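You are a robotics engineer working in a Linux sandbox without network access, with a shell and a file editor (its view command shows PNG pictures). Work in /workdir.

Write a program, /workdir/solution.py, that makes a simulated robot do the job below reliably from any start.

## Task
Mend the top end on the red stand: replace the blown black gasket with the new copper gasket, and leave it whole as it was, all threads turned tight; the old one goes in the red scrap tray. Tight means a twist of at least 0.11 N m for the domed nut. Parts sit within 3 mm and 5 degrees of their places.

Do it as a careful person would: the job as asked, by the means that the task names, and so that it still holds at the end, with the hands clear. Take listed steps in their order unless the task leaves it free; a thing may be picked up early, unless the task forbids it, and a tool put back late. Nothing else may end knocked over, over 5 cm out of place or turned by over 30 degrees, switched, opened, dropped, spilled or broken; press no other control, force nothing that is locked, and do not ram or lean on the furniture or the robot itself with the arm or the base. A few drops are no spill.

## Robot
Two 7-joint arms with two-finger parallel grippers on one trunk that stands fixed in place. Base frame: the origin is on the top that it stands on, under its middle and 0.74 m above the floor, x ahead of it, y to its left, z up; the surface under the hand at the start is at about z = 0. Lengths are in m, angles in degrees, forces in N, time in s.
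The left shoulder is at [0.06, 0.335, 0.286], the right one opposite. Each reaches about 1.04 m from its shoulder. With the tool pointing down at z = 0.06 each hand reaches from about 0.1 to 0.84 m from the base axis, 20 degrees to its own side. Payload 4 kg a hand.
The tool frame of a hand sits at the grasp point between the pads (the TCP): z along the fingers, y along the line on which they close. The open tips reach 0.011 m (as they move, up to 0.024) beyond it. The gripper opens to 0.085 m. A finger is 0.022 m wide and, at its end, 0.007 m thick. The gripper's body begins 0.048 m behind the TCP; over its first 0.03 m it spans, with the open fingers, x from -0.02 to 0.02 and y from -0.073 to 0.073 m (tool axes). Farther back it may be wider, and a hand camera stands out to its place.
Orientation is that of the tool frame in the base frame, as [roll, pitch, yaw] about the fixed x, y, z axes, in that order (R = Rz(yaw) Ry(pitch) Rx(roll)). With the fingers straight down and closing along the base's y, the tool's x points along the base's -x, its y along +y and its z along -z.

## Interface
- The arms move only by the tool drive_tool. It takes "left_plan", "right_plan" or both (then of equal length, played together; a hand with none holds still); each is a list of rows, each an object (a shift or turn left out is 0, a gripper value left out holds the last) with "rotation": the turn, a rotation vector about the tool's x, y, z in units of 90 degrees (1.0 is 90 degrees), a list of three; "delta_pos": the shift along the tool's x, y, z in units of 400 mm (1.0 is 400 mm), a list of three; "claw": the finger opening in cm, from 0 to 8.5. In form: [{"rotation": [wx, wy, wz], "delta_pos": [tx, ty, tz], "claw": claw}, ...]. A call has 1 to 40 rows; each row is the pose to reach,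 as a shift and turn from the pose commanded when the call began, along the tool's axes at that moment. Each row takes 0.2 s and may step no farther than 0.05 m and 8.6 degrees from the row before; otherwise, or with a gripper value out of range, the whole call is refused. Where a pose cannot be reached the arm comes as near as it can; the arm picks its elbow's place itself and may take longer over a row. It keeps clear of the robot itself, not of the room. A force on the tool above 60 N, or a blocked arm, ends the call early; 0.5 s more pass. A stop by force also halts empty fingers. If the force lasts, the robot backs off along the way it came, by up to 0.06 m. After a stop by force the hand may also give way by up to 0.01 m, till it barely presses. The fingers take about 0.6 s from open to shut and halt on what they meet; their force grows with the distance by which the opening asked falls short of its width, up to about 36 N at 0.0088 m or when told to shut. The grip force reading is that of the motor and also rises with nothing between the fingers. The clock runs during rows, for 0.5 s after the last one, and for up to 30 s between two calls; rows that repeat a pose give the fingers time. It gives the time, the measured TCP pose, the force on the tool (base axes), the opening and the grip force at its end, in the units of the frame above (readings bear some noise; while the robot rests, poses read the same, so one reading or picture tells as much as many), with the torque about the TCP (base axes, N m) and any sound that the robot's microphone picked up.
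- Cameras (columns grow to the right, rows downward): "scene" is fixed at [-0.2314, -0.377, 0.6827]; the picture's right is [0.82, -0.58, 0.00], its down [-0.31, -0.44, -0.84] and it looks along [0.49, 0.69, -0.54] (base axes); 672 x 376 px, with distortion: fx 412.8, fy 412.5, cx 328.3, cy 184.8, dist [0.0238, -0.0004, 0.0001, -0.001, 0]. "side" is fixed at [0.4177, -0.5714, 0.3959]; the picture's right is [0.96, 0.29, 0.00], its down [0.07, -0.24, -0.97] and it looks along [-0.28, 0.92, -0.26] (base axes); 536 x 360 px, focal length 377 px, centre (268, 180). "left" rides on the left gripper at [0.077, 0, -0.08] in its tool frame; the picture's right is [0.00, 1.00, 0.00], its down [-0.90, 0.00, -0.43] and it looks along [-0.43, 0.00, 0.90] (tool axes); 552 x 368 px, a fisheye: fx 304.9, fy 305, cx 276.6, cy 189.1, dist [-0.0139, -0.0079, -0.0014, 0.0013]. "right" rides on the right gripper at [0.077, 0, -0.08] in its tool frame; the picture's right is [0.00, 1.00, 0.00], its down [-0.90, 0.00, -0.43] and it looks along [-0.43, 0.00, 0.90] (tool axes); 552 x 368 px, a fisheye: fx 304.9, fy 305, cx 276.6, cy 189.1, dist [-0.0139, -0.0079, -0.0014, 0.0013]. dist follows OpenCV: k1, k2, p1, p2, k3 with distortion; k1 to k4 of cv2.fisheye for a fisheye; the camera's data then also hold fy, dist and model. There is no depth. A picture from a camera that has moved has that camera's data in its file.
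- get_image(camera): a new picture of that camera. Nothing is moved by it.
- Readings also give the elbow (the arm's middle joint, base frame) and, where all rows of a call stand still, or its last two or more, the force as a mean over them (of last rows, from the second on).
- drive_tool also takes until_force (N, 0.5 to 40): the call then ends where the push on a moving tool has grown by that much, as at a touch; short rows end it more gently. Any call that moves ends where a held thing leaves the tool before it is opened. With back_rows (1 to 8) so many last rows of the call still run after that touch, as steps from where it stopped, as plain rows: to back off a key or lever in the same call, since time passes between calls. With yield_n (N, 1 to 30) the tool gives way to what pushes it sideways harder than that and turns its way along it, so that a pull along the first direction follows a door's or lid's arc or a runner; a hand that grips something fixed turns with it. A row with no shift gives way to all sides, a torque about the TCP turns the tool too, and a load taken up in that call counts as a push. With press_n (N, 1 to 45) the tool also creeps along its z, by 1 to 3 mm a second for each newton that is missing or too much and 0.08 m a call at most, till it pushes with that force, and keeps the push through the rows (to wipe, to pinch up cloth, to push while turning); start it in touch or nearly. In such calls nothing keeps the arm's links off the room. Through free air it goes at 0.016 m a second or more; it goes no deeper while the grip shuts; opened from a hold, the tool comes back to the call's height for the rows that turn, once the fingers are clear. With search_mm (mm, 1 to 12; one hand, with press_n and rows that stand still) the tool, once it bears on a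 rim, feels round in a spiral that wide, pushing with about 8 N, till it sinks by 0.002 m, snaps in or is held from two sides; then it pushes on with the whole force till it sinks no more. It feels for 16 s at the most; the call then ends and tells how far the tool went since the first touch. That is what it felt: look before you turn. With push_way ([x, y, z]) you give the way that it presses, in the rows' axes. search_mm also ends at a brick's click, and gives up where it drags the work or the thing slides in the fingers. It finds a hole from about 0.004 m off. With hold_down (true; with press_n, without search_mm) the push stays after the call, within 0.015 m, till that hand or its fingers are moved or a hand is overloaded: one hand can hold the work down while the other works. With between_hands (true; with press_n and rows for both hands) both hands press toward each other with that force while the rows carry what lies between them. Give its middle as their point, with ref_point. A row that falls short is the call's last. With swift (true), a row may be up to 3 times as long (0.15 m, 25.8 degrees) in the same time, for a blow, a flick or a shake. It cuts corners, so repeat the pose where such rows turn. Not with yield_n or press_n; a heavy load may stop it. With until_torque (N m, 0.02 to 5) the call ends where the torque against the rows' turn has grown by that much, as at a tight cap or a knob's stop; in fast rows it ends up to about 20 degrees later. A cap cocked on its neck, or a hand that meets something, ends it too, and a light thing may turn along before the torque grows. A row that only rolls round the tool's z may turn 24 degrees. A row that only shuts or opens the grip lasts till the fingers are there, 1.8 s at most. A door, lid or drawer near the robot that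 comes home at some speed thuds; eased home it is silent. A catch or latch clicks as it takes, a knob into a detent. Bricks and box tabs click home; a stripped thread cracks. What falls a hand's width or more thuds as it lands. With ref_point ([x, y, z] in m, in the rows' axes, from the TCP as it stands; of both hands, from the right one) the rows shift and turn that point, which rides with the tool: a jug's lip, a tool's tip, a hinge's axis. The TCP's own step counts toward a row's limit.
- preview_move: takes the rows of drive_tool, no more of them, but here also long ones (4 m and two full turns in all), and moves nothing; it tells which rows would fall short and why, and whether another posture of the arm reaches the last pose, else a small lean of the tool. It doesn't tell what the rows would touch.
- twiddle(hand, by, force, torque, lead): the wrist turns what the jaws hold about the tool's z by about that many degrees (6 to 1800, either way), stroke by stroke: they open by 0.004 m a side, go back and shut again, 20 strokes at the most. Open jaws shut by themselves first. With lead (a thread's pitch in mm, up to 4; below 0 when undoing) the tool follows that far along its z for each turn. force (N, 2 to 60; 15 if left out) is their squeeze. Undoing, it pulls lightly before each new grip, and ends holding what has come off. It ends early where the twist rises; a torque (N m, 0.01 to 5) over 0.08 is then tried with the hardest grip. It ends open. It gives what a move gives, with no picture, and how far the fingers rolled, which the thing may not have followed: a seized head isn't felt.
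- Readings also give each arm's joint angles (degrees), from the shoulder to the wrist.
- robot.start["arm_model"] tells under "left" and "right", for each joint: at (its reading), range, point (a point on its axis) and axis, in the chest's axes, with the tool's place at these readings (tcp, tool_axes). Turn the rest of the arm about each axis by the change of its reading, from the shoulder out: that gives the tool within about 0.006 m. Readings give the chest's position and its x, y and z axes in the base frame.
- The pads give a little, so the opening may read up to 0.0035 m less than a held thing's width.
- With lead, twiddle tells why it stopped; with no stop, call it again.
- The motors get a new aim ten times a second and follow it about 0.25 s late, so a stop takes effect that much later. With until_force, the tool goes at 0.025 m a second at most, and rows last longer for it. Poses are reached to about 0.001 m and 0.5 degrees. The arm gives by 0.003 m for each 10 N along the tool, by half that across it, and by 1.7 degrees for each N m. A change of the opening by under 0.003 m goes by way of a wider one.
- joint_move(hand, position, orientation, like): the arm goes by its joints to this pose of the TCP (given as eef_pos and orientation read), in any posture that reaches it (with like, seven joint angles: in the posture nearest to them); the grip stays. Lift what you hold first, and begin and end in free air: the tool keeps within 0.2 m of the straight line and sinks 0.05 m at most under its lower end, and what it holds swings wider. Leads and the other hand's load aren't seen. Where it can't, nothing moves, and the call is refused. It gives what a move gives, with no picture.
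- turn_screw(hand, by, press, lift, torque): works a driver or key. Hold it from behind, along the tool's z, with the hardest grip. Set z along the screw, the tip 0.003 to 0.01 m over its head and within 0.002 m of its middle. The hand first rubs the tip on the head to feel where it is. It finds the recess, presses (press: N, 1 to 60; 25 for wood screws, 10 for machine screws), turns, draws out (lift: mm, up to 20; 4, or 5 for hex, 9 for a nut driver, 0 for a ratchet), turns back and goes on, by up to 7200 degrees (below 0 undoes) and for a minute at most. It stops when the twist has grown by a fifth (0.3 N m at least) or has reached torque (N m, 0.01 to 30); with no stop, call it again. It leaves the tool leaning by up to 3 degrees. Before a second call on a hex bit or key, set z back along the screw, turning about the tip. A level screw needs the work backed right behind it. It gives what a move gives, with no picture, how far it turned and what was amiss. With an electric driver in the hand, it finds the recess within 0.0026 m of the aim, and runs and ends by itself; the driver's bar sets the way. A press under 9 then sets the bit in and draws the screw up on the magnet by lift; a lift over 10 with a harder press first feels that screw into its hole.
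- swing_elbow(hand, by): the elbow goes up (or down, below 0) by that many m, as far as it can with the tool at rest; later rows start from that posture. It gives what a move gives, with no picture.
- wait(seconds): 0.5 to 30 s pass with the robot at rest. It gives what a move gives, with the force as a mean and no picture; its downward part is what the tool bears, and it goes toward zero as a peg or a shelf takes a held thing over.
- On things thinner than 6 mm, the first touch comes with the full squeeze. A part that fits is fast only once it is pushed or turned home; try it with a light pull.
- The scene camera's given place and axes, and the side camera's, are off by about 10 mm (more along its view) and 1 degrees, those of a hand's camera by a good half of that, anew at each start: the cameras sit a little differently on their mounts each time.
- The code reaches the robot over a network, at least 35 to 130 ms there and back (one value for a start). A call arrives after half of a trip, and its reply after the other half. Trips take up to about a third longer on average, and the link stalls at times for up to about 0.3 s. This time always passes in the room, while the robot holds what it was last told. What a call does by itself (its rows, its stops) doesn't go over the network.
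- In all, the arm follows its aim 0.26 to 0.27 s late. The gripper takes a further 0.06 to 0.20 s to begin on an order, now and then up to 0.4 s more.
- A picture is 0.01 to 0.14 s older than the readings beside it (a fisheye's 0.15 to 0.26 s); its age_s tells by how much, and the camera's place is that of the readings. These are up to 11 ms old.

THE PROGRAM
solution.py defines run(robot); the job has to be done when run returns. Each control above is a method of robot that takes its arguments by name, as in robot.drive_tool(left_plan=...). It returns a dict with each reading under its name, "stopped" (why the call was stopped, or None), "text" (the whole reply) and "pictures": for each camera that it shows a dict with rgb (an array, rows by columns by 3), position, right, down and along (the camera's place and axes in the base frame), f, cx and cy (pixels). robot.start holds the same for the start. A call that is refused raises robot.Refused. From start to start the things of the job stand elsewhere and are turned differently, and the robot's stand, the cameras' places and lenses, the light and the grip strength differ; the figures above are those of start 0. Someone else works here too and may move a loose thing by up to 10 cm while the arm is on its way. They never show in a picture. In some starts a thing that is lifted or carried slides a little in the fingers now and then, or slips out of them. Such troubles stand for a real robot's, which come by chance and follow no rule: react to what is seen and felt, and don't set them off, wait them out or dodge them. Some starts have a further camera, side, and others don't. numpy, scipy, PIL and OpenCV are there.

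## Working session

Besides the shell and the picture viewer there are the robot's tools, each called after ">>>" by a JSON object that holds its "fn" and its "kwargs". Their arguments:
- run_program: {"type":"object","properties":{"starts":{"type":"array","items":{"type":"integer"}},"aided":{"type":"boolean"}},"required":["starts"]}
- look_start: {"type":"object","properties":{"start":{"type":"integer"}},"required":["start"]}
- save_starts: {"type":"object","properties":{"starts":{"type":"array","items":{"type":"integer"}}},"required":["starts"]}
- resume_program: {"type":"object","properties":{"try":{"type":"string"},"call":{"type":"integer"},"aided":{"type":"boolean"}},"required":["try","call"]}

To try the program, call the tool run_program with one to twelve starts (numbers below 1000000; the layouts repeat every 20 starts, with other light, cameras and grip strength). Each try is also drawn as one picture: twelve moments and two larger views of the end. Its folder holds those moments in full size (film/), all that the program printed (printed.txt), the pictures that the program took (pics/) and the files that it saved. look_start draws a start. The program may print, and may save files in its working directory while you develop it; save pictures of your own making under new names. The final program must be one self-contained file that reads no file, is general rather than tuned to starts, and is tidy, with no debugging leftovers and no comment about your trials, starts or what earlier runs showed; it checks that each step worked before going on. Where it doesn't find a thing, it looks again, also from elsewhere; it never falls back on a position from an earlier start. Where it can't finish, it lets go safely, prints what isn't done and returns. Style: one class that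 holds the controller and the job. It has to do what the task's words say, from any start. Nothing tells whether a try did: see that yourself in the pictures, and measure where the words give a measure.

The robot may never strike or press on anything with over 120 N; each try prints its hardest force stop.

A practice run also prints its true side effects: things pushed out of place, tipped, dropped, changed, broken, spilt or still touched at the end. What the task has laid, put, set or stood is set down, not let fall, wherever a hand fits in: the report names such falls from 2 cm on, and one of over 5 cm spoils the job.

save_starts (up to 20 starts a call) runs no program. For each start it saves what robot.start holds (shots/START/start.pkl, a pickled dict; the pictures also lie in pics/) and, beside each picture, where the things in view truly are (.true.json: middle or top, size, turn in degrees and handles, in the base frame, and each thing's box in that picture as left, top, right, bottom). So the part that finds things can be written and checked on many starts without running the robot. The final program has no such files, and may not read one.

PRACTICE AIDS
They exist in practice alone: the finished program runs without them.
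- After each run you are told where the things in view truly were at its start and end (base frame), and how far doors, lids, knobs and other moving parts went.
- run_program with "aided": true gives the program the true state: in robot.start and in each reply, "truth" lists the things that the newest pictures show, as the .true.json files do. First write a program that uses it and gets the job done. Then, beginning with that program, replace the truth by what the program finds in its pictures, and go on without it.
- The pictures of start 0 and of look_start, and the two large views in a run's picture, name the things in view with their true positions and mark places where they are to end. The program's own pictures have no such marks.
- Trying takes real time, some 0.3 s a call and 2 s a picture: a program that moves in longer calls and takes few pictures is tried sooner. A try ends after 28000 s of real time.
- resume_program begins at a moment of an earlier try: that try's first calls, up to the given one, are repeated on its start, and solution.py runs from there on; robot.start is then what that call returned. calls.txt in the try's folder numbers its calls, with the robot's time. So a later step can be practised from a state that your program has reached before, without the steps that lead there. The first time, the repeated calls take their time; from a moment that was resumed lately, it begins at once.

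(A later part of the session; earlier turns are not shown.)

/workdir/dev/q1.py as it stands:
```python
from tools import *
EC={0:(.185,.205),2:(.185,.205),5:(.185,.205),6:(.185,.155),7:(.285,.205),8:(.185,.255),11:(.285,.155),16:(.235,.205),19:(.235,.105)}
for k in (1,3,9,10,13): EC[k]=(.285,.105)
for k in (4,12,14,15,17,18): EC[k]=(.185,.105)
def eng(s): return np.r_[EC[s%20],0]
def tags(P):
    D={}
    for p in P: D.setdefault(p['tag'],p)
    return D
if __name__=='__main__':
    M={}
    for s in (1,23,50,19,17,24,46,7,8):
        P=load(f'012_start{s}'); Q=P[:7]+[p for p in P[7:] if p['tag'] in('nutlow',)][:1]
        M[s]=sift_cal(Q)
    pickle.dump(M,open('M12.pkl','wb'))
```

```bash
cd /workdir; for s in 100 103 107 116; do echo "== $s"; grep -B14 -A22 -m1 '^FAIL' runs/020_start$s/log.txt | grep -v '^ *\^' | grep -v 'in outer\|out = inner' | cut -c1-230; done
```

```text
== 100
#548 865.9 settle<travel n1 [64.8,162.7,57.8] h165.2 F[0.2,0.3,0.7] M[0.0,0.02,-0.01] o16.4 g32.3    J[82.9,42.6,-10.1,95.2,9.9,43.3,67.5]
#549 868.4 feel<set_down n12 [65.2,162.0,28.4] h165.2 F[0.3,0.0,0.8] M[0.0,-0.01,0.01] o16.4 g33.1 {'until_force': 2.5} STOP stopped in row 10 (right hand): the force on the tool changed by as much as was asked; the commanded pose
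#550 869.6 grip<release n2 [65.2,162.0,28.3] h165.2 F[-0.1,-1.0,-0.1] M[-0.02,0.02,0.01] o30.0 g0.0    J[83.4,45.4,-9.4,96.6,11.1,38.7,66.4]
  = set_down(nut 1 dict . 0 2.500) -> True 
#553 871.7 travel<still_stands n6 [66.1,162.1,79.5] h165.2 F[-0.2,0.2,-0.7] M[0.0,0.03,0.0] o30.0 g0.0    J[82.2,40.3,-11.1,94.9,10.4,45.6,67.1]
#554 872.5 settle<travel n1 [66.0,162.2,80.0] h164.6 F[-0.1,0.0,0.3] M[0.01,-0.03,-0.01] o30.0 g0.1    J[82.0,40.5,-11.2,94.3,10.0,46.4,67.1]
#555 873.3 settle<travel n1 [65.2,163.0,79.9] h165.2 F[-0.8,0.4,-0.4] M[0.02,0.01,-0.04] o30.0 g0.2    J[82.1,40.6,-11.4,94.2,10.1,46.4,67.4]
   PIC 73 park_nut.still_stands
  = see_nut([65.3,162.0,0.0]) -> [68.8,160.7,0.0]/[180.0,82.0,-15.0] 
  = still_stands(nut 1) -> False stud=[208.8,175.8,0.0] low=-76.396 high=223.604 place=[68.8,160.7,0.0] heading=165.000 centred=False
  = hover_over_nut RAISED Refused('row 9 steps farther than a row can; nothing moved')
  = find_nut RAISED Refused('row 9 steps farther than a row can; nothing moved')
  = recover_nut RAISED Refused('row 9 steps farther than a row can; nothing moved')
  = park_nut RAISED Refused('row 9 steps farther than a row can; nothing moved')
FAIL Refused('row 9 steps farther than a row can; nothing moved')
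Traceback (most recent call last):
  File "solution.py", line 1354, in run
    try: exp()
         ~~~^^
  File "solution.py", line 1341, in nut_exp
    c.park_nut(nut)
    ~~~~~~~~~~^^^^^
  File "solution.py", line 824, in park_nut
    self.recover_nut(nut)
    ~~~~~~~~~~~~~~~~^^^^^
  File "solution.py", line 901, in recover_nut
    pose = self.find_nut(nut, failed)
               ~~~~~^^^^^^^^^^^^^^^
  File "solution.py", line 877, in find_nut
== 103
  = choose_spot(dict [240000.0,255000.0,270000.0] 0) -> ([210.8,228.5,27.5] 240.000 0) 
#179 359.5 travel<set_down n27 [209.6,228.4,58.6] h-120.0 F[0.4,0.1,0.5] M[0.01,0.02,0.01] o17.0 g40.2    J[67.0,51.7,-15.2,75.4,14.7,54.8,154.8]
#180 360.3 settle<travel n1 [210.9,228.4,58.0] h-120.0 F[0.5,-0.6,0.2] M[-0.01,-0.02,0.01] o17.0 g39.4    J[66.9,51.8,-15.2,75.3,14.7,54.7,154.9]
#181 363.0 feel<set_down n12 [210.3,228.0,26.3] h-120.0 F[-0.7,0.1,0.0] M[-0.01,-0.02,0.01] o17.0 g39.5 {'until_force': 2.5} STOP stopped in row 10 (right hand): the force on the tool changed by as much as was asked; the commanded
#182 364.2 grip<release n2 [211.6,227.8,25.7] h-120.0 F[-0.3,-0.7,-0.6] M[-0.01,0.02,0.0] o30.6 g0.1    J[66.9,54.5,-15.0,76.3,15.8,51.2,154.1]
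  = set_down(nut 1 dict [240000.0,255000.0,270000.0] 0 2.500) -> True 
#185 366.3 travel<still_stands n6 [211.5,228.2,80.1] h-120.0 F[-0.8,0.0,-0.3] M[0.01,-0.01,-0.01] o30.6 g0.0    J[66.1,50.2,-16.7,74.4,15.3,57.5,154.6]
   PIC 24 recover_nut.still_stands
  = see_nut([211.6,227.8,0.0]) -> [211.4,231.5,0.0]/[180.0,82.0,-30.0] 
  = still_stands(nut 1) -> False stud=[309.7,76.4,0.0] low=-90.095 high=209.905 place=[211.4,231.5,0.0] heading=240.000 centred=False
  = hover_over_nut RAISED Refused('row 9 steps farther than a row can; nothing moved')
  = find_nut RAISED Refused('row 9 steps farther than a row can; nothing moved')
  = recover_nut RAISED Refused('row 9 steps farther than a row can; nothing moved')
  = park_nut RAISED Refused('row 9 steps farther than a row can; nothing moved')
FAIL Refused('row 9 steps farther than a row can; nothing moved')
Traceback (most recent call last):
  File "solution.py", line 1354, in run
    try: exp()
         ~~~^^
  File "solution.py", line 1336, in nut_exp
    c.park_nut(nut); armed[0] = False; T('recovered', 'domed')
    ~~~~~~~~~~^^^^^
  File "solution.py", line 824, in park_nut
    self.recover_nut(nut)
    ~~~~~~~~~~~~~~~~^^^^^
  File "solution.py", line 901, in recover_nut
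    pose = self.find_nut(nut, failed)
               ~~~~~^^^^^^^^^^^^^^^
  File "solution.py", line 877, in find_nut
== 107
   PIC 45 recover_nut.find_nut
  = see_nut([399.8,205.3,0.0] ()) -> [400.2,203.3,0.0]/[0.0,0.0,15.0] 
  = find_nut(nut 1 ()) -> [400.2,203.3,0.0]/[0.0,0.0,15.0] 
#1014 806.9 pinch_nut<recover_nut n2 [399.7,202.0,80.2] h-30.2 F[-0.6,-0.1,-0.1] M[0.02,-0.01,0.03] o30.5 g0.1    J[53.2,56.2,-9.6,59.2,8.7,65.3,-92.4]
#1015 807.7 settle<pinch_nut n1 [399.6,202.0,79.9] h-30.1 F[0.0,0.4,-0.4] M[-0.01,0.04,-0.03] o30.5 g0.1    J[53.2,56.3,-9.6,59.1,8.7,65.4,-92.4]
#1016 808.6 settle<pinch_nut n1 [399.8,203.6,80.0] h-30.2 F[-1.0,0.2,-0.9] M[0.0,0.02,-0.01] o30.5 g0.2    J[53.3,56.4,-9.6,58.8,8.6,65.6,-92.4]
#1017 812.4 feel<pinch_nut n17 [401.1,204.2,23.5] h-30.2 F[0.3,-0.7,1.8] M[0.02,-0.01,-0.01] o30.5 g0.1 {'until_force': 3} STOP stopped in row 16 (right hand): the force on the tool changed by as much as was asked; the commanded p
#1018 813.2 pinch_nut<recover_nut n1 [401.0,204.1,25.8] h-30.2 F[0.1,-0.8,0.5] M[-0.04,0.0,-0.02] o30.5 g0.2    J[53.5,60.5,-8.7,60.6,8.7,59.6,-92.5]
#1019 814.7 grip<pinch_nut n2 [401.0,204.2,26.1] h-30.2 F[-0.2,0.8,1.4] M[0.0,-0.04,0.0] o13.8 g43.3    J[53.6,60.1,-8.7,61.4,8.8,58.6,-92.6]
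  = pinch_nut(([400.2,203.3,0.0] -30.000 0)) -> True 
  = choose_spot(dict . 0) -> ([396.8,204.3,27.5] -15.000 0) 
  = set_down RAISED Refused('row 10 steps farther than a row can; nothing moved')
  = recover_nut RAISED Refused('row 10 steps farther than a row can; nothing moved')
  = park_nut RAISED Refused('row 10 steps farther than a row can; nothing moved')
FAIL Refused('row 10 steps farther than a row can; nothing moved')
Traceback (most recent call last):
  File "solution.py", line 1354, in run
    try: exp()
         ~~~^^
  File "solution.py", line 1336, in nut_exp
    c.park_nut(nut); armed[0] = False; T('recovered', 'domed')
    ~~~~~~~~~~^^^^^
  File "solution.py", line 824, in park_nut
    self.recover_nut(nut)
    ~~~~~~~~~~~~~~~~^^^^^
  File "solution.py", line 915, in recover_nut
    parked = self.set_down(nut['name'], NUT_ROOM, headings, lean, 2.5)
               ~~~~~^^^^^^^^^^^^^^^
  File "solution.py", line 701, in set_down
== 116
#202 325.6 travel<hover_over_nut n18 [315.3,412.7,240.8] h-104.9 F[0.4,0.9,0.0] M[-0.02,0.03,0.0] o29.8 g0.1    J[76.8,61.7,37.8,22.7,-37.4,80.0,-167.8]
#203 326.3 settle<travel n1 [315.0,412.8,241.1] h-104.9 F[0.4,0.0,0.6] M[-0.01,-0.01,-0.03] o29.8 g0.1    J[76.9,61.6,37.8,22.8,-37.4,80.0,-167.8]
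#204 327.1 settle<travel n1 [315.3,411.3,239.4] h-104.9 F[-0.2,0.5,-1.0] M[0.01,0.0,0.01] o29.8 g0.1    J[77.2,61.3,37.8,24.2,-37.3,79.3,-167.3]
#205 335.8 feel<hover_over_nut n40 [315.2,411.5,79.9] h-104.9 F[0.5,-0.2,-0.2] M[-0.01,-0.02,0.01] o29.8 g0.1 {'until_force': 6}   J[81.6,66.5,35.9,44.9,-41.2,57.1,-158.2]
#206 336.6 feel<hover_over_nut n1 [314.8,411.7,79.6] h-104.9 F[0.1,-0.1,-1.0] M[0.03,0.03,-0.03] o29.8 g0.0 {'until_force': 6}   J[81.6,66.6,35.9,44.8,-41.2,57.0,-158.2]
  = hover_over_nut(([315.3,412.0,27.5] -105.000 -20)) -> True 
   PIC 20 recover_nut.find_nut
  = see_nut([316.9,417.8,0.0] ()) -> None 
#210 343.6 travel<hover_over_nut n40 [262.8,297.5,238.5] h9.0 F[0.3,0.3,-0.4] M[-0.01,-0.01,0.0] o29.8 g0.0    J[67.6,68.7,49.1,1.1,-61.0,116.3,-62.6]
#211 344.5 travel<hover_over_nut n10 [262.9,297.3,238.5] h9.5 F[0.7,-0.3,0.3] M[-0.02,0.01,0.02] o29.8 g0.0    J[67.6,68.6,49.1,1.2,-61.0,116.4,-62.1]
  = hover_over_nut RAISED RuntimeError('the arm fell short of its aim')
  = find_nut RAISED RuntimeError('the arm fell short of its aim')
  = recover_nut RAISED RuntimeError('the arm fell short of its aim')
  = park_nut RAISED RuntimeError('the arm fell short of its aim')
FAIL RuntimeError('the arm fell short of its aim')
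Traceback (most recent call last):
  File "solution.py", line 1354, in run
    try: exp()
         ~~~^^
  File "solution.py", line 1336, in nut_exp
    c.park_nut(nut); armed[0] = False; T('recovered', 'domed')
    ~~~~~~~~~~^^^^^
  File "solution.py", line 824, in park_nut
    self.recover_nut(nut)
    ~~~~~~~~~~~~~~~~^^^^^
  File "solution.py", line 901, in recover_nut
    pose = self.find_nut(nut, failed)
               ~~~~~^^^^^^^^^^^^^^^
  File "solution.py", line 877, in find_nut
```

```bash
cd /workdir; awk '/^DROP/{n++} n>=2' runs/020_start111/log.txt | grep -v preview | sed -E 's/ +J\[[^]]*\]//; s/stopped in row ([0-9]+) \(right hand\): the (.{22}).*/r\1 \2/' | grep -E '^(  =|   PIC|DROP|FAIL|TRUTH)|STOP' | head -70 | cut -c1-150; grep measure_engine runs/020_start111/log.txt | cut -c1-200
```

```text
DROP [209.4,147.5,240.0]
   PIC 12 park_nut.set_down
TRUTH dropped [('new copp', [0.415, -0.05, 0.021], 0, -100.0, [0.02, 0.022]), ('domed nu', [0.206, 0.143, 0.009], 0, 64.0, [0.0, 0.018])]
  = set_down(nut 1 dict . 0 2.500) -> False 
  = hover_over_nut(([174.2,154.6,27.5] 180.000 0)) -> True 
   PIC 13 recover_nut.find_nut
  = see_nut([174.2,154.6,0.0] ()) -> None 
   PIC 14 suspects.look_from
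   PIC 15 suspects.look_from
   PIC 16 suspects.look_from
   PIC 17 suspects.look_from
   PIC 18 suspects.look_from
   PIC 19 suspects.look_from
  = hover_over_nut(([470.8,271.2,27.5] -105.000 -20)) -> True 
   PIC 20 recover_nut.find_nut
  = see_nut([472.4,277.0,0.0] ()) -> None 
#159 293.6 feel<hover_over_nut n40 [206.8,148.1,109.8] h135.1 F[-0.8,0.4,-0.8] M[0.03,-0.06,0.01] o30.7 g0.1 {'until_force': 6} STOP r35 force on the 
  = hover_over_nut(([207.1,148.2,27.5] 135.000 -20)) -> False 
  = hover_over_nut(([382.4,16.0,27.5] 180.000 -20)) -> True 
   PIC 21 recover_nut.find_nut
  = see_nut([388.4,16.0,0.0] ()) -> None 
#364 330.5 feel<hover_over_nut n40 [588.4,57.6,213.4] h-179.8 F[-1.1,-0.2,0.1] M[-0.01,0.02,0.01] o30.7 g0.1 {'until_force': 6} STOP r9 force on the t
  = hover_over_nut(([588.4,57.0,27.5] 180.000 0)) -> False 
  = hover_over_nut(([370.2,-43.0,27.5] 150.000 -20)) -> True 
   PIC 22 recover_nut.find_nut
  = see_nut([375.4,-46.0,0.0] ()) -> None 
#472 362.7 feel<hover_over_nut n40 [227.1,186.9,154.3] h179.7 F[-1.9,-0.6,0.0] M[-0.01,0.01,-0.03] o31.0 g0.4 {'until_force': 6} STOP r24 force on the
  = hover_over_nut(([227.4,186.0,27.5] 180.000 -20)) -> False 
  = hover_over_nut(([209.4,21.0,27.5] 180.000 0)) -> True 
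   PIC 23 recover_nut.find_nut
  = see_nut([209.4,21.0,0.0] ()) -> None 
#484 388.2 feel<hover_over_nut n40 [549.0,154.5,150.3] h-180.0 F[0.5,-0.1,0.3] M[0.02,0.01,0.01] o30.6 g0.2 {'until_force': 6} STOP r25 force on the t
  = hover_over_nut(([549.4,154.0,27.5] 180.000 -20)) -> False 
  = hover_over_nut(([377.4,1.0,27.5] 180.000 -20)) -> True 
   PIC 24 recover_nut.find_nut
  = see_nut([383.4,1.0,0.0] ()) -> None 
   PIC 25 suspects.look_from
   PIC 26 suspects.look_from
   PIC 27 suspects.look_from
   PIC 28 suspects.look_from
   PIC 29 suspects.look_from
   PIC 30 suspects.look_from
#521 439.2 feel<hover_over_nut n40 [586.9,116.6,225.5] h-75.0 F[-0.1,0.4,0.2] M[0.02,0.02,-0.02] o29.7 g0.0 {'until_force': 6} STOP r6 force on the to
  = hover_over_nut(([586.9,117.2,27.5] -75.000 -20)) -> False 
#529 456.7 feel<hover_over_nut n40 [563.1,-92.0,150.0] h-180.0 F[0.3,-0.2,0.8] M[-0.02,0.02,0.01] o29.7 g0.1 {'until_force': 6} STOP r25 force on the 
  = hover_over_nut(([563.4,-93.0,27.5] 180.000 0)) -> False 
#584 475.6 feel<hover_over_nut n40 [590.0,143.7,204.0] h-90.0 F[0.3,0.1,0.1] M[-0.01,0.01,0.0] o29.7 g0.0 {'until_force': 6} STOP r11 force on the too
  = hover_over_nut(([590.4,143.0,27.5] -90.000 -20)) -> False 
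#638 485.7 feel<hover_over_nut n40 [597.0,160.2,211.4] h-89.8 F[0.0,-0.1,0.6] M[0.02,0.0,0.02] o29.7 g0.1 {'until_force': 6} STOP r10 force on the too
  = hover_over_nut(([597.4,160.0,27.5] -90.000 -20)) -> False 
  = hover_over_nut(([562.4,-175.0,27.5] 180.000 0)) -> True 
   PIC 31 recover_nut.find_nut
  = see_nut([562.4,-175.0,0.0] ()) -> None 
#705 529.8 feel<hover_over_nut n40 [596.8,193.9,201.6] h-89.8 F[-0.1,-0.2,0.6] M[0.0,-0.01,-0.01] o29.7 g0.0 {'until_force': 6} STOP r12 force on the 
  = hover_over_nut(([596.4,194.0,27.5] -90.000 -20)) -> False 
#727 552.0 feel<hover_over_nut n40 [211.6,144.2,107.7] h-180.0 F[-1.1,-0.2,1.1] M[0.0,-0.12,-0.04] o29.7 g0.0 {'until_force': 6} STOP r35 force on the
  = hover_over_nut(([211.4,144.0,27.5] 180.000 0)) -> False 
#733 566.8 feel<hover_over_nut n40 [574.1,24.6,169.7] h-75.0 F[0.2,0.6,0.4] M[0.02,-0.02,0.01] o29.7 g0.1 {'until_force': 6} STOP r20 force on the too
  = hover_over_nut(([574.9,24.2,27.5] -75.000 -20)) -> False 
  = hover_over_nut(([488.4,6.0,27.5] 90.000 0)) -> True 
   PIC 32 recover_nut.find_nut
  = see_nut([488.4,6.0,0.0] ()) -> None 
#751 596.8 feel<hover_over_nut n40 [613.8,178.0,224.3] h-104.7 F[0.2,0.7,-0.4] M[-0.06,0.01,0.01] o29.7 g0.1 {'until_force': 6} STOP r7 force on the t
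  = hover_over_nut(([613.8,177.2,27.5] -105.000 -20)) -> False 
#805 607.8 feel<hover_over_nut n40 [600.6,131.7,200.9] h-90.1 F[0.4,0.9,-0.4] M[-0.02,-0.01,-0.01] o29.7 g0.0 {'until_force': 6} STOP r13 force on the
  = hover_over_nut(([601.4,132.0,27.5] -90.000 -20)) -> False 
#809 614.9 feel<hover_over_nut n40 [588.2,9.6,182.4] h-75.1 F[0.4,0.2,-0.6] M[0.01,0.01,0.02] o29.7 g0.1 {'until_force': 6} STOP r17 force on the tool
  = hover_over_nut(([587.9,10.2,27.5] -75.000 -20)) -> False 
  = find_nut RAISED RuntimeError('nut 1 is nowhere to be seen')
  = recover_nut RAISED RuntimeError('nut 1 is nowhere to be seen')
#6 23.3 stow_left_arm<measure_engine n0 [250.2,79.0,420.8] h-180.0 F[0.6,0.0,-0.3] M[-0.02,-0.01,0.01] o85.1 g0.1 {'hand': 'left'}   J[54.6,20.5,-17.1,61.4,6.0,98.9,110.2]
   PIC 1 measure_engine.look_from
   PIC 2 measure_engine.look_from
   PIC 3 measure_engine.look_from
   PIC 4 measure_engine.look_from
   PIC 5 measure_engine.look_from
  = measure_engine() -> True [285.4,155.0,0.0]/[0.0,0.0,0.0][ 0.0016 -0.0071  0.005  -0.0029  0.0061  0.0034]
```

```bash
cd /workdir; grep -l "left the tool" runs/*/log.txt | while read f; do echo "== $f"; grep -B1 "left the tool" $f | sed -E 's/ +J\[[^]]*\]//' | cut -c1-200 | head -6; done 2>/dev/null | head -90
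```

```text
== runs/012_start50/log.txt
  probe 76 76.5 -0.01 13.8 0.0002 
  probe 73 73.3 0.0 1.1 0.0002 stopped in row 3 (right hand): the held thing left the tool; the commanded pose is now the measured one
== runs/014_start48/log.txt
  = choose_spot(dict .) -> ([295.1,255.2,27.5] -15.000 0) 
#327 786.4 travel<set_down n23 [207.2,230.3,239.9] h-75.2 F[0.4,0.0,0.0] M[-0.03,-0.04,0.02] o0.2 g21.0  STOP stopped in row 5 (right hand): the held thing left the tool; the commanded pose is now the
== runs/014_start60/log.txt
  = choose_spot(dict .) -> ([297.1,205.4,27.5] -30.000 0) 
#335 851.8 travel<set_down n21 [162.7,237.0,239.1] h-63.6 F[-0.3,0.1,0.6] M[-0.03,-0.05,0.03] o0.0 g14.7  STOP stopped in row 5 (right hand): the held thing left the tool; the commanded pose is now th
== runs/014_start64/log.txt
  = choose_spot(dict .) -> ([296.1,104.4,27.5] -30.000 0) 
#286 674.6 travel<set_down n22 [208.7,74.9,236.4] h-80.1 F[-0.5,-0.5,-0.6] M[0.0,0.01,0.0] o0.0 g21.7  STOP stopped in row 5 (right hand): the held thing left the tool; the commanded pose is now the m
== runs/016_start47/log.txt
TRUTH gripped [('blown bl', [0.268, 0.026, 0.005], 0, -91.0, [0.004, 0.006])]
#59 628.6  n5 [265.9,-27.1,31.1] h88.8 F[0.5,-0.3,0.5] M[-0.02,-0.03,-0.02] o0.0 g23.0  STOP stopped in row 3 (right hand): the held thing left the tool; the commanded pose is now the measured one
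--
TRUTH gripped [('blown bl', [0.268, 0.026, 0.005], 0, -91.0, [0.004, 0.006])]
#71 640.7  n5 [268.0,34.2,24.0] h89.3 F[-0.1,0.3,-0.4] M[0.0,-0.02,-0.02] o67.5 g0.0  STOP stopped in row 4 (right hand): the held thing left the tool; the commanded pose is now the measured one
--
== runs/018_start102/log.txt
  = fetch_nut(nut 3) -> True stud=[208.3,234.4,0.0] low=-74.718 high=225.282 place=[331.0,271.9,0.0] heading=-105.000 gleam=[1.0,-0.5,0.0]
#403 959.4 travel<measure_stroke n23 [208.7,236.1,239.6] h-33.4 F[-1.2,0.0,0.0] M[0.0,-0.05,0.0] o0.0 g30.4  STOP stopped in row 21 (right hand): the held thing left the tool; the commanded pose is no
== runs/018_start103/log.txt
  = choose_spot(dict .) -> ([225.7,228.4,27.5] 60.000 0) 
#107 387.0 travel<set_down n33 [227.2,229.2,67.6] h59.6 F[0.4,-0.5,-0.1] M[-0.03,-0.04,-0.01] o0.0 g30.7  STOP stopped in row 32 (right hand): the held thing left the tool; the commanded pose is now t
== runs/018_start107/log.txt
  = fetch_nut(nut 3) -> True stud=[309.7,233.4,0.0] low=-83.901 high=216.099 place=[249.7,328.3,0.0] heading=60.000 gleam=[2.5,-0.5,0.0]
#403 961.7 travel<measure_stroke n24 [286.2,272.9,240.3] h10.8 F[1.1,-0.1,-0.6] M[-0.01,0.0,0.0] o0.0 g32.7  STOP stopped in row 17 (right hand): the held thing left the tool; the commanded pose is no
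== runs/018_start112/log.txt
  = take(head [318.1,104.2,-0.9]/[0.0,0.0,0.3] ([318.1,106.2,58.6] 90.292 0)) -> True 
#250 621.0 travel<lower_onto_studs n24 [315.2,105.9,262.0] h90.2 F[-0.5,0.3,0.5] M[-0.01,0.01,0.04] o0.0 g28.6  STOP stopped in row 14 (right hand): the held thing left the tool; the commanded pose is
== runs/019_start100/log.txt
tip z [308.6,159.8,0.6]
#278 393.5  n8 [307.4,158.0,18.0] h59.2 F[0.3,-0.6,0.2] M[-0.03,0.02,0.02] o68.5 g0.1  STOP stopped in row 4 (right hand): the held thing left the tool; the commanded pose is now the measured one
== runs/019_start105/log.txt
tip z [39.0,166.5,-0.0]
#182 296.6  n8 [39.6,164.8,18.2] h135.0 F[0.4,-0.1,-0.2] M[-0.04,0.02,0.04] o69.2 g0.0  STOP stopped in row 4 (right hand): the held thing left the tool; the commanded pose is now the measured one
== runs/019_start107/log.txt
tip z [133.2,170.8,1.2]
#189 336.1  n8 [135.5,161.5,24.2] h104.3 F[0.6,0.3,-0.1] M[0.01,-0.01,0.02] o68.4 g0.0  STOP stopped in row 4 (right hand): the held thing left the tool; the commanded pose is now the measured one
--
tip z [130.3,174.1,0.9]
#263 424.3  n8 [127.9,172.1,18.4] h104.9 F[-1.0,-0.6,0.5] M[0.01,0.01,0.0] o69.2 g0.0  STOP stopped in row 5 (right hand): the held thing left the tool; the commanded pose is now the measured one
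--
== runs/020_start100/log.txt
  = choose_spot(dict [240000.0,255000.0,270000.0] 0) -> ([-10.3,201.7,27.5] 270.000 0) 
#186 345.8 travel<set_down n29 [-32.6,232.4,240.1] h-149.0 F[0.5,0.9,-0.5] M[-0.03,-0.04,0.01] o0.0 g26.8  STOP stopped in row 15 (right hand): the held thing left the tool; the commanded pose is now 
--
TRUTH taken 25 True [('new copp', [0.317, 0.19, 0.011], 0, -105.0, [0.011, 0.012])]
#602 927.2  n8 [305.9,145.9,118.1] h75.1 F[0.4,0.8,3.3] M[-0.25,0.03,0.01] o0.1 g26.6  STOP stopped in row 5 (right hand): the held thing left the tool; the commanded pose is now the measured one
--
== runs/020_start103/log.txt
TRUTH taken 25 True [('new copp', [0.149, 0.089, 0.012], 0, -94.0, [0.011, 0.013])]
#230 422.6  n8 [146.6,41.1,156.2] h85.6 F[-0.2,0.2,0.2] M[0.05,0.01,-0.05] o0.0 g32.1  STOP stopped in row 8 (right hand): the held thing left the tool; the commanded pose is now the measured one
== runs/020_start107/log.txt
  = choose_spot(dict [225000.0,240000.0,255000.0] -20) -> ([161.2,45.5,27.5] -105.000 -20) 
#551 564.8 travel<set_down n29 [472.9,245.2,232.8] h-120.0 F[0.3,-1.2,0.6] M[-0.02,-0.02,0.02] o0.0 g34.7  STOP stopped in row 8 (right hand): the held thing left the tool; the commanded pose is now t
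--
TRUTH taken 25 True [('new copp', [0.14, 0.135, 0.011], 0, -105.0, [0.011, 0.012])]
#1064 870.9  n8 [126.8,86.6,92.3] h73.9 F[-0.4,-0.4,0.7] M[0.03,-0.01,-0.01] o0.2 g34.5  STOP stopped in row 3 (right hand): the held thing left the tool; the commanded pose is now the measured one
== runs/020_start112/log.txt
TRUTH taken 35 True [('new copp', [0.316, 0.09, 0.012], 0, -105.0, [0.011, 0.013])]
#1443 528.7  n8 [302.8,39.6,86.0] h76.3 F[-0.9,0.1,-0.3] M[0.02,-0.02,0.0] o0.0 g28.7  STOP stopped in row 4 (right hand): the held thing left the tool; the commanded pose is now the measured one
== runs/020_start117/log.txt
TRUTH taken 35 True [('new copp', [0.318, 0.092, 0.011], 0, -101.0, [0.01, 0.012])]
#1960 1117.2  n8 [308.5,38.0,74.3] h79.5 F[-0.5,-0.2,0.4] M[0.03,-0.01,-0.02] o0.0 g22.9  STOP stopped in row 3 (right hand): the held thing left the tool; the commanded pose is now the measured one
== runs/020_start39/log.txt
      preview 30 row 27, 28, 29, 30 (row 27: joint 4 at its end (1 is at the shoulder); short by 0.031 m and 0.0 degrees; no cl
#1386 830.5 travel<lay_in_tray n40 [313.0,-32.6,240.5] h-89.4 F[0.1,0.1,-0.5] M[-0.1,-0.12,0.03] o0.0 g27.7  STOP stopped in row 35 (right hand): the held thing left the tool; the commanded pose is no
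== runs/020_start60/log.txt
START True
#118 245.4  n3 [209.5,177.7,231.8] h-136.3 F[-0.3,-0.7,-0.3] M[0.0,-0.03,-0.01] o0.0 g14.7  STOP stopped in row 3 (right hand): the held thing left the tool; the commanded pose is now the measured one
--
TRUTH taken 35 True [('new copp', [0.321, 0.194, 0.012], 0, -104.0, [0.011, 0.012])]
#982 868.1  n8 [308.0,143.5,105.4] h75.0 F[-0.5,-0.3,0.2] M[-0.04,0.02,0.02] o0.1 g16.8  STOP stopped in row 5 (right hand): the held thing left the tool; the commanded pose is now the measured one
```

```bash
cd /workdir; ls runs/018_start112 runs/018_start112/film | head -60; cat runs/018_start112/printed.txt | tail -5; grep -A40 "left the tool" runs/018_start112/log.txt | sed -E 's/ +J\[[^]]*\]//' | cut -c1-170 | head -50
```

```text
runs/018_start112:
calls.txt
film
film.png
log.txt
pics
printed.txt
solution.py
state.pkl
v000.pkl
v001.pkl
v002.pkl
v003.pkl
v004.pkl
v005.pkl
v006.pkl
v007.pkl
v008.pkl
v009.pkl
v010.pkl
v011.pkl
v012.pkl
v013.pkl
v014.pkl
v015.pkl
v016.pkl
v017.pkl
v018.pkl
v019.pkl
v020.pkl
v021.pkl
v022.pkl
v023.pkl
v024.pkl
v025.pkl
v026.pkl
v027.pkl
v028.pkl
v029.pkl
v030.pkl
v031.pkl
v032.pkl
v033.pkl
v034.pkl
v035.pkl
v036.pkl
v037.pkl
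v038.pkl
v039.pkl
v040.pkl
v041.pkl
v042.pkl

runs/018_start112/film:
00_0s.png
01_48s.png
02_87s.png
03_146s.png
04_209s.png
05_271s.png
nut 1 is tight: 0.23 N m
nut 2 is tight: 0.21 N m
nut 3 is tight: 0.24 N m
nut 4 is tight: 0.22 N m
The top end is mended.
#250 621.0 travel<lower_onto_studs n24 [315.2,105.9,262.0] h90.2 F[-0.5,0.3,0.5] M[-0.01,0.01,0.04] o0.0 g28.6  STOP stopped in row 14 (right hand): the held thing left t
  = lower_onto_studs([184.0,105.5,97.0]/[0.0,0.0,0.1] 0.065 8) -> False 
#251 621.8 put_on_head n1 [315.9,105.3,261.8] h90.1 F[-0.2,0.1,0.0] M[0.0,0.0,0.0] o0.0 g28.8
#252 623.1 grip<release n2 [315.9,105.3,261.7] h90.1 F[-0.5,-0.2,-0.4] M[0.0,-0.02,0.01] o26.1 g0.0
#253 624.7 put_down<park_head n5 [315.4,105.7,312.4] h90.1 F[0.1,0.6,-0.4] M[0.0,-0.02,-0.01] o26.1 g0.1
  = put_down() -> None 
#256 626.4 travel<approach n5 [315.1,105.1,348.2] h90.1 F[-0.5,-1.0,0.3] M[0.03,0.01,0.0] o78.5 g0.1
   PIC 32 put_on_head.approach
  = spot(head [315.0,103.7,203.7] 0.030) -> [316.1,107.1,0.9]/[0.0,0.0,0.1] 
#260 629.4 travel<approach n9 [317.0,108.4,145.0] h90.1 F[0.3,-0.7,-0.4] M[-0.01,-0.03,0.01] o78.5 g0.1
#261 630.2 settle<travel n1 [316.2,109.1,145.0] h90.1 F[0.3,-0.3,-0.1] M[0.0,-0.01,-0.01] o78.5 g0.0
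   PIC 33 put_on_head.approach
  = spot(head [316.1,107.1,0.9] 0.030) -> [316.6,107.3,-0.3]/[0.0,0.0,0.1] 
  = approach(head) -> ([316.6,107.3,-0.3]/[0.0,0.0,0.1] ([316.5,109.3,59.2] 90.146 0)) 
#264 631.5 take<put_on_head n1 [316.2,109.1,145.0] h90.1 F[0.4,0.0,-0.3] M[0.02,-0.01,-0.01] o78.5 g0.0
#265 636.7 feel<take n23 [317.1,109.3,59.1] h90.1 F[0.8,-0.1,-0.3] M[-0.02,0.01,-0.02] o78.5 g0.0 {'until_force': 8.5}
#266 638.1 grip<take n2 [316.9,109.5,59.4] h90.1 F[1.3,-0.5,0.0] M[0.06,0.1,-0.05] o65.4 g35.8
#267 639.6 feel<take n4 [316.6,109.0,71.2] h90.1 F[-0.1,-0.4,-10.4] M[0.03,0.03,-0.02] o65.4 g35.9 {'until_force': 25}
   PIC 34 take.see_held
  = see_held() -> True [315.5,102.1,13.3]/[-3.3,-0.0,0.0] rel [-6.8,-1.4,57.9]/[176.8,-0.3,90.1]
  = take(head [316.6,107.3,-0.3]/[0.0,0.0,0.1] ([316.5,109.3,59.2] 90.146 0)) -> True 
#271 645.2 travel<lower_onto_studs n24 [185.3,109.9,255.0] h90.2 F[0.0,-0.7,-10.1] M[-0.01,0.01,-0.02] o65.4 g36.5
#272 646.0 settle<travel n1 [185.3,109.9,255.1] h90.2 F[-0.2,-0.1,-9.7] M[0.02,0.0,0.01] o65.4 g36.2
#273 646.7 settle<travel n1 [185.8,108.0,254.8] h89.8 F[0.1,0.9,-10.3] M[0.01,0.01,0.0] o65.4 g35.8
   PIC 35 lower_onto_studs.see_held
  = see_held() -> True [184.7,104.1,197.7]/[-0.5,0.2,-0.2] rel [-6.9,-1.2,56.8]/[176.5,-0.3,90.0]
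#275 649.9 lower_onto_studs<put_on_head n2 [185.4,108.0,251.0] h89.9 F[-0.4,0.1,-10.7] M[0.04,-0.02,-0.03] o65.4 g35.8
#276 650.7 settle<lower_onto_studs n1 [184.7,108.7,252.3] h89.9 F[-1.0,-0.3,-10.1] M[-0.03,0.02,-0.01] o65.4 g35.5
#277 656.6 feel<lower_onto_studs n27 [184.7,109.2,157.0] h89.9 F[-1.4,-0.2,-8.6] M[0.06,-0.07,0.01] o65.4 g36.3 {'until_force': 8.0} STOP stopped in row 27 (right hand): 
   PIC 36 lower_onto_studs.see_held
  = see_held() -> True [183.6,105.1,98.6]/[-1.4,0.2,-0.1] rel [-7.8,-1.2,58.0]/[175.0,-0.3,90.0]
#279 657.9 grip<release n2 [185.0,108.7,157.4] h89.9 F[0.5,0.6,-0.3] M[-0.04,-0.01,0.01] o79.9 g0.1
  = lower_onto_studs([184.0,105.5,97.0]/[0.0,0.0,0.1] 0.065 8) -> True 
#282 659.8 travel<approach n6 [183.3,108.3,242.7] h89.9 F[-0.9,0.6,1.0] M[-0.01,0.01,0.02] o78.0 g0.1
   PIC 37 put_on_head.approach
  = spot(head [183.6,105.1,98.6] 0.030) -> [183.6,105.4,96.5]/[0.0,0.0,-0.3] 
  = approach(head) -> ([183.6,105.4,96.5]/[0.0,0.0,-0.3] ([183.6,107.4,156.0] 89.702 0)) 
#286 664.8 travel<fetch_nut n19 [72.8,142.2,80.2] h149.7 F[0.1,-0.8,0.1] M[-0.02,-0.01,-0.01] o30.1 g0.0
   PIC 38 put_on_nut.fetch_nut
  = domes([72.8,141.9,0.0] 0.012) -> ([71.8,143.4,0.0]) 
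#289 666.5 travel<fetch_nut n5 [71.9,141.7,47.7] h149.7 F[0.0,0.6,-0.6] M[-0.03,0.02,0.02] o30.1 g0.0
```

```bash
cd /workdir; awk '/PIC 20 /{f=1} /207.1,148.2/{f=0} f' runs/020_start111/log.txt | cut -c1-200 | head -30; cat runs/020_start*/log.txt | grep preview | sed -E 's/.*\(row [0-9]+: //; s/short by.*//' | sort | uniq -c | sort -rn | head
```

```text
   PIC 20 recover_nut.find_nut
  = see_nut([472.4,277.0,0.0] ()) -> None 
      preview 18 row 9, 10 (row 9: joint 6 at its end (1 is at the shoulder); short by 0.04 m and 40.0 degrees; another posture
      preview 30 row 15, 16, 17 (row 15: joint 6 at its end (1 is at the shoulder); short by 0.001 m and 22.0 degrees; another 
      preview 18 row 9, 10 (row 9: joint 6 at its end (1 is at the shoulder); short by 0.028 m and 26.0 degrees; another postur
      preview 30 row 15, 16, 17 (row 15: joint 6 at its end (1 is at the shoulder); short by 0.002 m and 14.0 degrees; another 
      preview 18 row 9, 10, 11, 12, 13, 14 (row 9: joint 4, 6 at its end (1 is at the shoulder); short by 0.048 m and 50.0 degr
      preview 30 row 15, 16 (row 15: joint 6 at its end (1 is at the shoulder); short by 0.002 m and 28.0 degrees; another post
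      preview 18 row 8, 9, 10, 11, 12 (row 8: joint 4, 6 at its end (1 is at the shoulder); short by 0.008 m and 11.0 degrees; 
      preview 30 row 15, 16 (row 15: joint 6 at its end (1 is at the shoulder); short by 0.003 m and 29.0 degrees; another post
      preview 18 row 10 (row 10: joint 6 at its end (1 is at the shoulder); short by 0.041 m and 37.0 degrees; another posture 
      preview 30 row 15, 16, 17 (row 15: joint 6 at its end (1 is at the shoulder); short by 0.002 m and 7.0 degrees; another p
      preview 18 row 8, 9, 10, 11, 12 (row 8: joint 4, 6 at its end (1 is at the shoulder); short by 0.016 m and 19.0 degrees; 
      preview 30 row 15, 16 (row 15: joint 6 at its end (1 is at the shoulder); short by 0.002 m and 37.0 degrees; another post
#158 286.0 travel<hover_over_nut n40 [207.1,148.0,239.7] h135.1 F[1.2,0.0,0.2] M[-0.02,0.02,0.02] o30.7 g0.0    J[85.1,37.3,5.3,69.2,12.6,85.5,52.3]
#159 293.6 feel<hover_over_nut n40 [206.8,148.1,109.8] h135.1 F[-0.8,0.4,-0.8] M[0.03,-0.06,0.01] o30.7 g0.1 {'until_force': 6} STOP stopped in row 35 (right hand): the force on the tool changed by as
   3612 the arm would meet the robot's body; 
   1705 joint 4 at its end (1 is at the shoulder); 
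    952 the arm would meet the other arm; 
    226 joint 6 at its end (1 is at the shoulder); 
    103 joint 4, 6 at its end (1 is at the shoulder); 
     96 the arm w
     91 joint 4 a
     86 joint 4 at its end (1 is a
     85 joint 4 at its end (1 is at the shoulder); short b
     79 joint 4 at its end (1 
```

```bash
cd /workdir; cat dev/t4.py; cat dev/t17.py; cat dev/tools.py | head -60; cat dev/t0.py
```

```text
from t2 import *
def setup2(run,s):
    P=load(f'{run}_start{s}'); c=ctl(P[0]); c.mount,c.engine,c.poses,c.bench,c.taken=pickle.load(open(f'/workdir/runs/{run}_start{s}/state.pkl','rb')); c.gasket_seat=raised(c.engine,GASKET_SEAT); return c,P
def sw(c,v,pts):
    ok=c.visible(v,pts); return np.median(c.sample(v,c.project(v,pts[ok])[None])[0],axis=0).round(2).tolist() if ok.any() else None
if __name__=='__main__':
  ims=[]
  for s in (31,47,48,57,60,61,64,39):
    c,P=setup2('014',s); out=[]
    for p in P:
        v=view(c,p); T=truth(v,OLD_GASKET)
        if p['tag'].startswith('scrap') and T and len(out)<5 and p['right_grasp_force']<5:
            if s==31: T=c.gasket_seat
            out.append((round(T[0][2],2),sw(c,v,T[0]+OLD_GASKET['swatch']@T[1].T)[1]))
    p=[p for p in P if p['tag']=='take.see_held'][0]; v=view(c,p)
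    strip=c.engine[0]+np.array([(x,0.0492,0.096) for x in np.arange(-0.02,0.021,0.005)])@c.engine[1].T
    fin=c.engine[0]+np.array([(x,0.055,0.094) for x in np.arange(-0.02,0.021,0.005)])@c.engine[1].T
    print(s,str(out).replace('np.float64',''),'strip',sw(c,v,strip),sw(c,v,fin))
    ims.append(crop(fixed(p,c.mount),strip[4],50,4,0.7))
  c,P=setup2('014',61)
  for p in P:
    if p['tag'].endswith(('park_nut','fetch_nut')) and apart(np.array(p['right_eef_pos']),np.array([0.1746,0.0449,0]))<0.01: ims.append(crop(fixed(p,c.mount),np.array([0.1746,0.0449,0.01]),50,4,1))
  montage(ims,4,'a')
  c,P=setup2('014',47); v=view(c,P[17]); near=c.poses['scrap tray']
  for g in [near,*c.search(v,TRAY,near[0],0.03)]:
    f=c.fit([v],TRAY,g); print(g[0].round(3),f[0].round(4),round(c.agreement(v,TRAY,f),2),c.outline(v,TRAY,f)[0].mean().round(2))
from t4 import *
ims=[]
for s in (108,107):
    c,P=setup2('019',s); V=[view(c,p) for p in P]; 
    high=[v for v,p in zip(V[6:],P[6:]) if p['right_eef_pos'][2]>0.28][:6]
    nut=[np.array(x['centre']) for v in high for x in v['truth'] if 'domed' in x['name'] and x['centre'][2]<0.02][0]
    for v,b in list(zip(high,V))[2:]:
        ch=sorted(c.changes(v,b),key=lambda x:-x[0]); print(s,((ch[0][1]-nut)*1e3).round(),(c.camera(v)[0]-nut).round(2))
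        g=np.arange(-40,41)*0.001
        ims.append(cv2.resize((np.vstack([c.from_above(w,level(nut,0.009),g)[0] for w in (v,b)])*140).clip(0,255).astype(np.uint8),None,fx=2,fy=2))
montage(ims,8,'a')
import pickle,glob,sys,os
import numpy as np, cv2
from scipy.spatial.transform import Rotation as Rot
def load(run,pat='*'):
    d=f'/workdir/runs/{run}'
    return [pickle.load(open(f,'rb')) for f in sorted(glob.glob(f'{d}/v{pat}.pkl'))]
def cam_axes(p):
    return np.array([p['right'],p['down'],p['along']],float).T
def project(p,X,C=None,A=None):
    C=np.array(p['position']) if C is None else C
    A=cam_axes(p) if A is None else A
    v=(np.atleast_2d(X)-C)@A
    if p.get('model')=='fisheye':
        r=np.hypot(v[:,0],v[:,1]); th=np.arctan2(r,v[:,2]); k=p['dist']
        td=th*(1+k[0]*th**2+k[1]*th**4+k[2]*th**6+k[3]*th**8)
        s=td/np.maximum(r,1e-12)
        return np.c_[p['f']*v[:,0]*s+p['cx'],p['fy']*v[:,1]*s+p['cy']]
    x=v[:,0]/v[:,2];y=v[:,1]/v[:,2]
    if p.get('model')=='radial':
        k=p['dist'];r2=x*x+y*y;g=1+k[0]*r2+k[1]*r2*r2+k[4]*r2**3
        x,y=x*g+2*k[2]*x*y+k[3]*(r2+2*x*x),y*g+k[2]*(r2+2*y*y)+2*k[3]*x*y
    return np.c_[p['f']*x+p['cx'],p.get('fy',p['f'])*y+p['cy']]
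def crop(p,X,half=100,zoom=3,gamma=1.0):
    u,v=project(p,X)[0]
    M=np.array([[zoom,0,-(u-half)*zoom],[0,zoom,-(v-half)*zoom]],float)
    im=cv2.warpAffine(p['rgb'],M,(int(2*half*zoom),int(2*half*zoom)),flags=cv2.INTER_CUBIC)
    return (255*(im/255.)**gamma).astype(np.uint8)
def montage(ims,cols,name,labels=None):
    h=max(i.shape[0] for i in ims);w=max(i.shape[1] for i in ims)
    rows=(len(ims)+cols-1)//cols
    W=np.zeros((rows*h,cols*w,3),np.uint8)
    for k,i in enumerate(ims):
        if i.ndim==2: i=np.dstack([i]*3)
        i=np.ascontiguousarray(i)
        if labels: 
            i=i.copy(); cv2.putText(i,str(labels[k]),(3,14),0,0.5,(255,255,0),1,cv2.LINE_AA)
        W[(k//cols)*h:(k//cols)*h+i.shape[0],(k%cols)*w:(k%cols)*w+i.shape[1]]=i
    cv2.imwrite(f'/workdir/pics/{name}.png',W[:,:,::-1])
from scipy.optimize import least_squares
def rays_cam(p,uv):
    uv=np.atleast_2d(uv).astype(float)
    x=(uv[:,0]-p['cx'])/p['f'];y=(uv[:,1]-p['cy'])/p['fy'];td=np.hypot(x,y);th=td.copy();k=p['dist']
    for i in range(6): th=td/(1+k[0]*th**2+k[1]*th**4+k[2]*th**6+k[3]*th**8)
    s=np.sin(th)/np.maximum(td,1e-9)
    return np.c_[x*s,y*s,np.cos(th)]
def corr(p,m):
    A=Rot.from_matrix(cam_axes(p)).as_matrix()
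    return np.array(p['position'])+A@m[:3],A@Rot.from_rotvec(m[3:6]).as_matrix()
def fixed(p,m):
    C,A=corr(p,m);q=dict(p);q['position']=C;q['right'],q['down'],q['along']=A.T;return q
def sift_cal(P,verbose=True):
    sift=cv2.SIFT_create(contrastThreshold=0.02,enable_precise_upscale=True)
    F=[]
    for p in P:
        g=cv2.cvtColor(p['rgb'],cv2.COLOR_RGB2GRAY);mask=np.full(g.shape,255,np.uint8);mask[225:]=0
        k,d=sift.detectAndCompute(g,mask);F.append((rays_cam(p,[x.pt for x in k]),d))
    M=[];bf=cv2.BFMatcher()
    for i in range(len(P)):
        for j in range(i):
            if np.linalg.norm(np.array(P[i]['position'])-P[j]['position'])<0.03: continue
from q1 import *
import job, time, json
from job import *
class Fake:
    class Refused(Exception): pass
    def __init__(s,p): s.start=p; s.p=p
    def get_image(s,camera): return {'pictures':{'right':s.p}}
    def preview_move(s,**k): return {}
def ctl(p):
    p=dict(p); p.setdefault('right_joint angles',[0]*7)
    return TopEndRepair(Fake(p))
def view(c,p):
    c.robot.p=p; c.reading=p; v=c.look(); v['tag']=p['tag']; v['rgb']=p['rgb']; v['truth']=p.get('truth'); return v
def things(s):
    T={}
    for f in glob.glob(f'/workdir/shots/{s%20}/pics/*.true.json'):
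        for x in json.load(open(f))['things']: T[x['name']]=x
    return T
def tr(v,name):
    for x in v['truth'] or []:
        if x['name']==name: return x
def over(c,v,model,pose,half=130,zoom=2.5):
    seen,px,n=c.outline(v,model,pose); u,w=c.project(v,pose[0][None])[0]
    M=np.array([[zoom,0,-(u-half)*zoom],[0,zoom,-(w-half)*zoom]],float)
    im=cv2.warpAffine(v['rgb'],M,(int(2*half*zoom),)*2,flags=cv2.INTER_CUBIC); im=(255*(im/255.)**0.7).astype(np.uint8)
    for p in px: cv2.circle(im,tuple(np.rint(M@[*p,1]).astype(int)),1,(0,255,0),-1)
    return im
if __name__=='__main__':
    P=load('012_start1'); print([p['tag'] for p in P]); print(P[0].keys())
    for r in sorted(glob.glob('/workdir/runs/008*')): print(r,[p['tag'] for p in load(os.path.basename(r))][:9])
    print(things(1))
```

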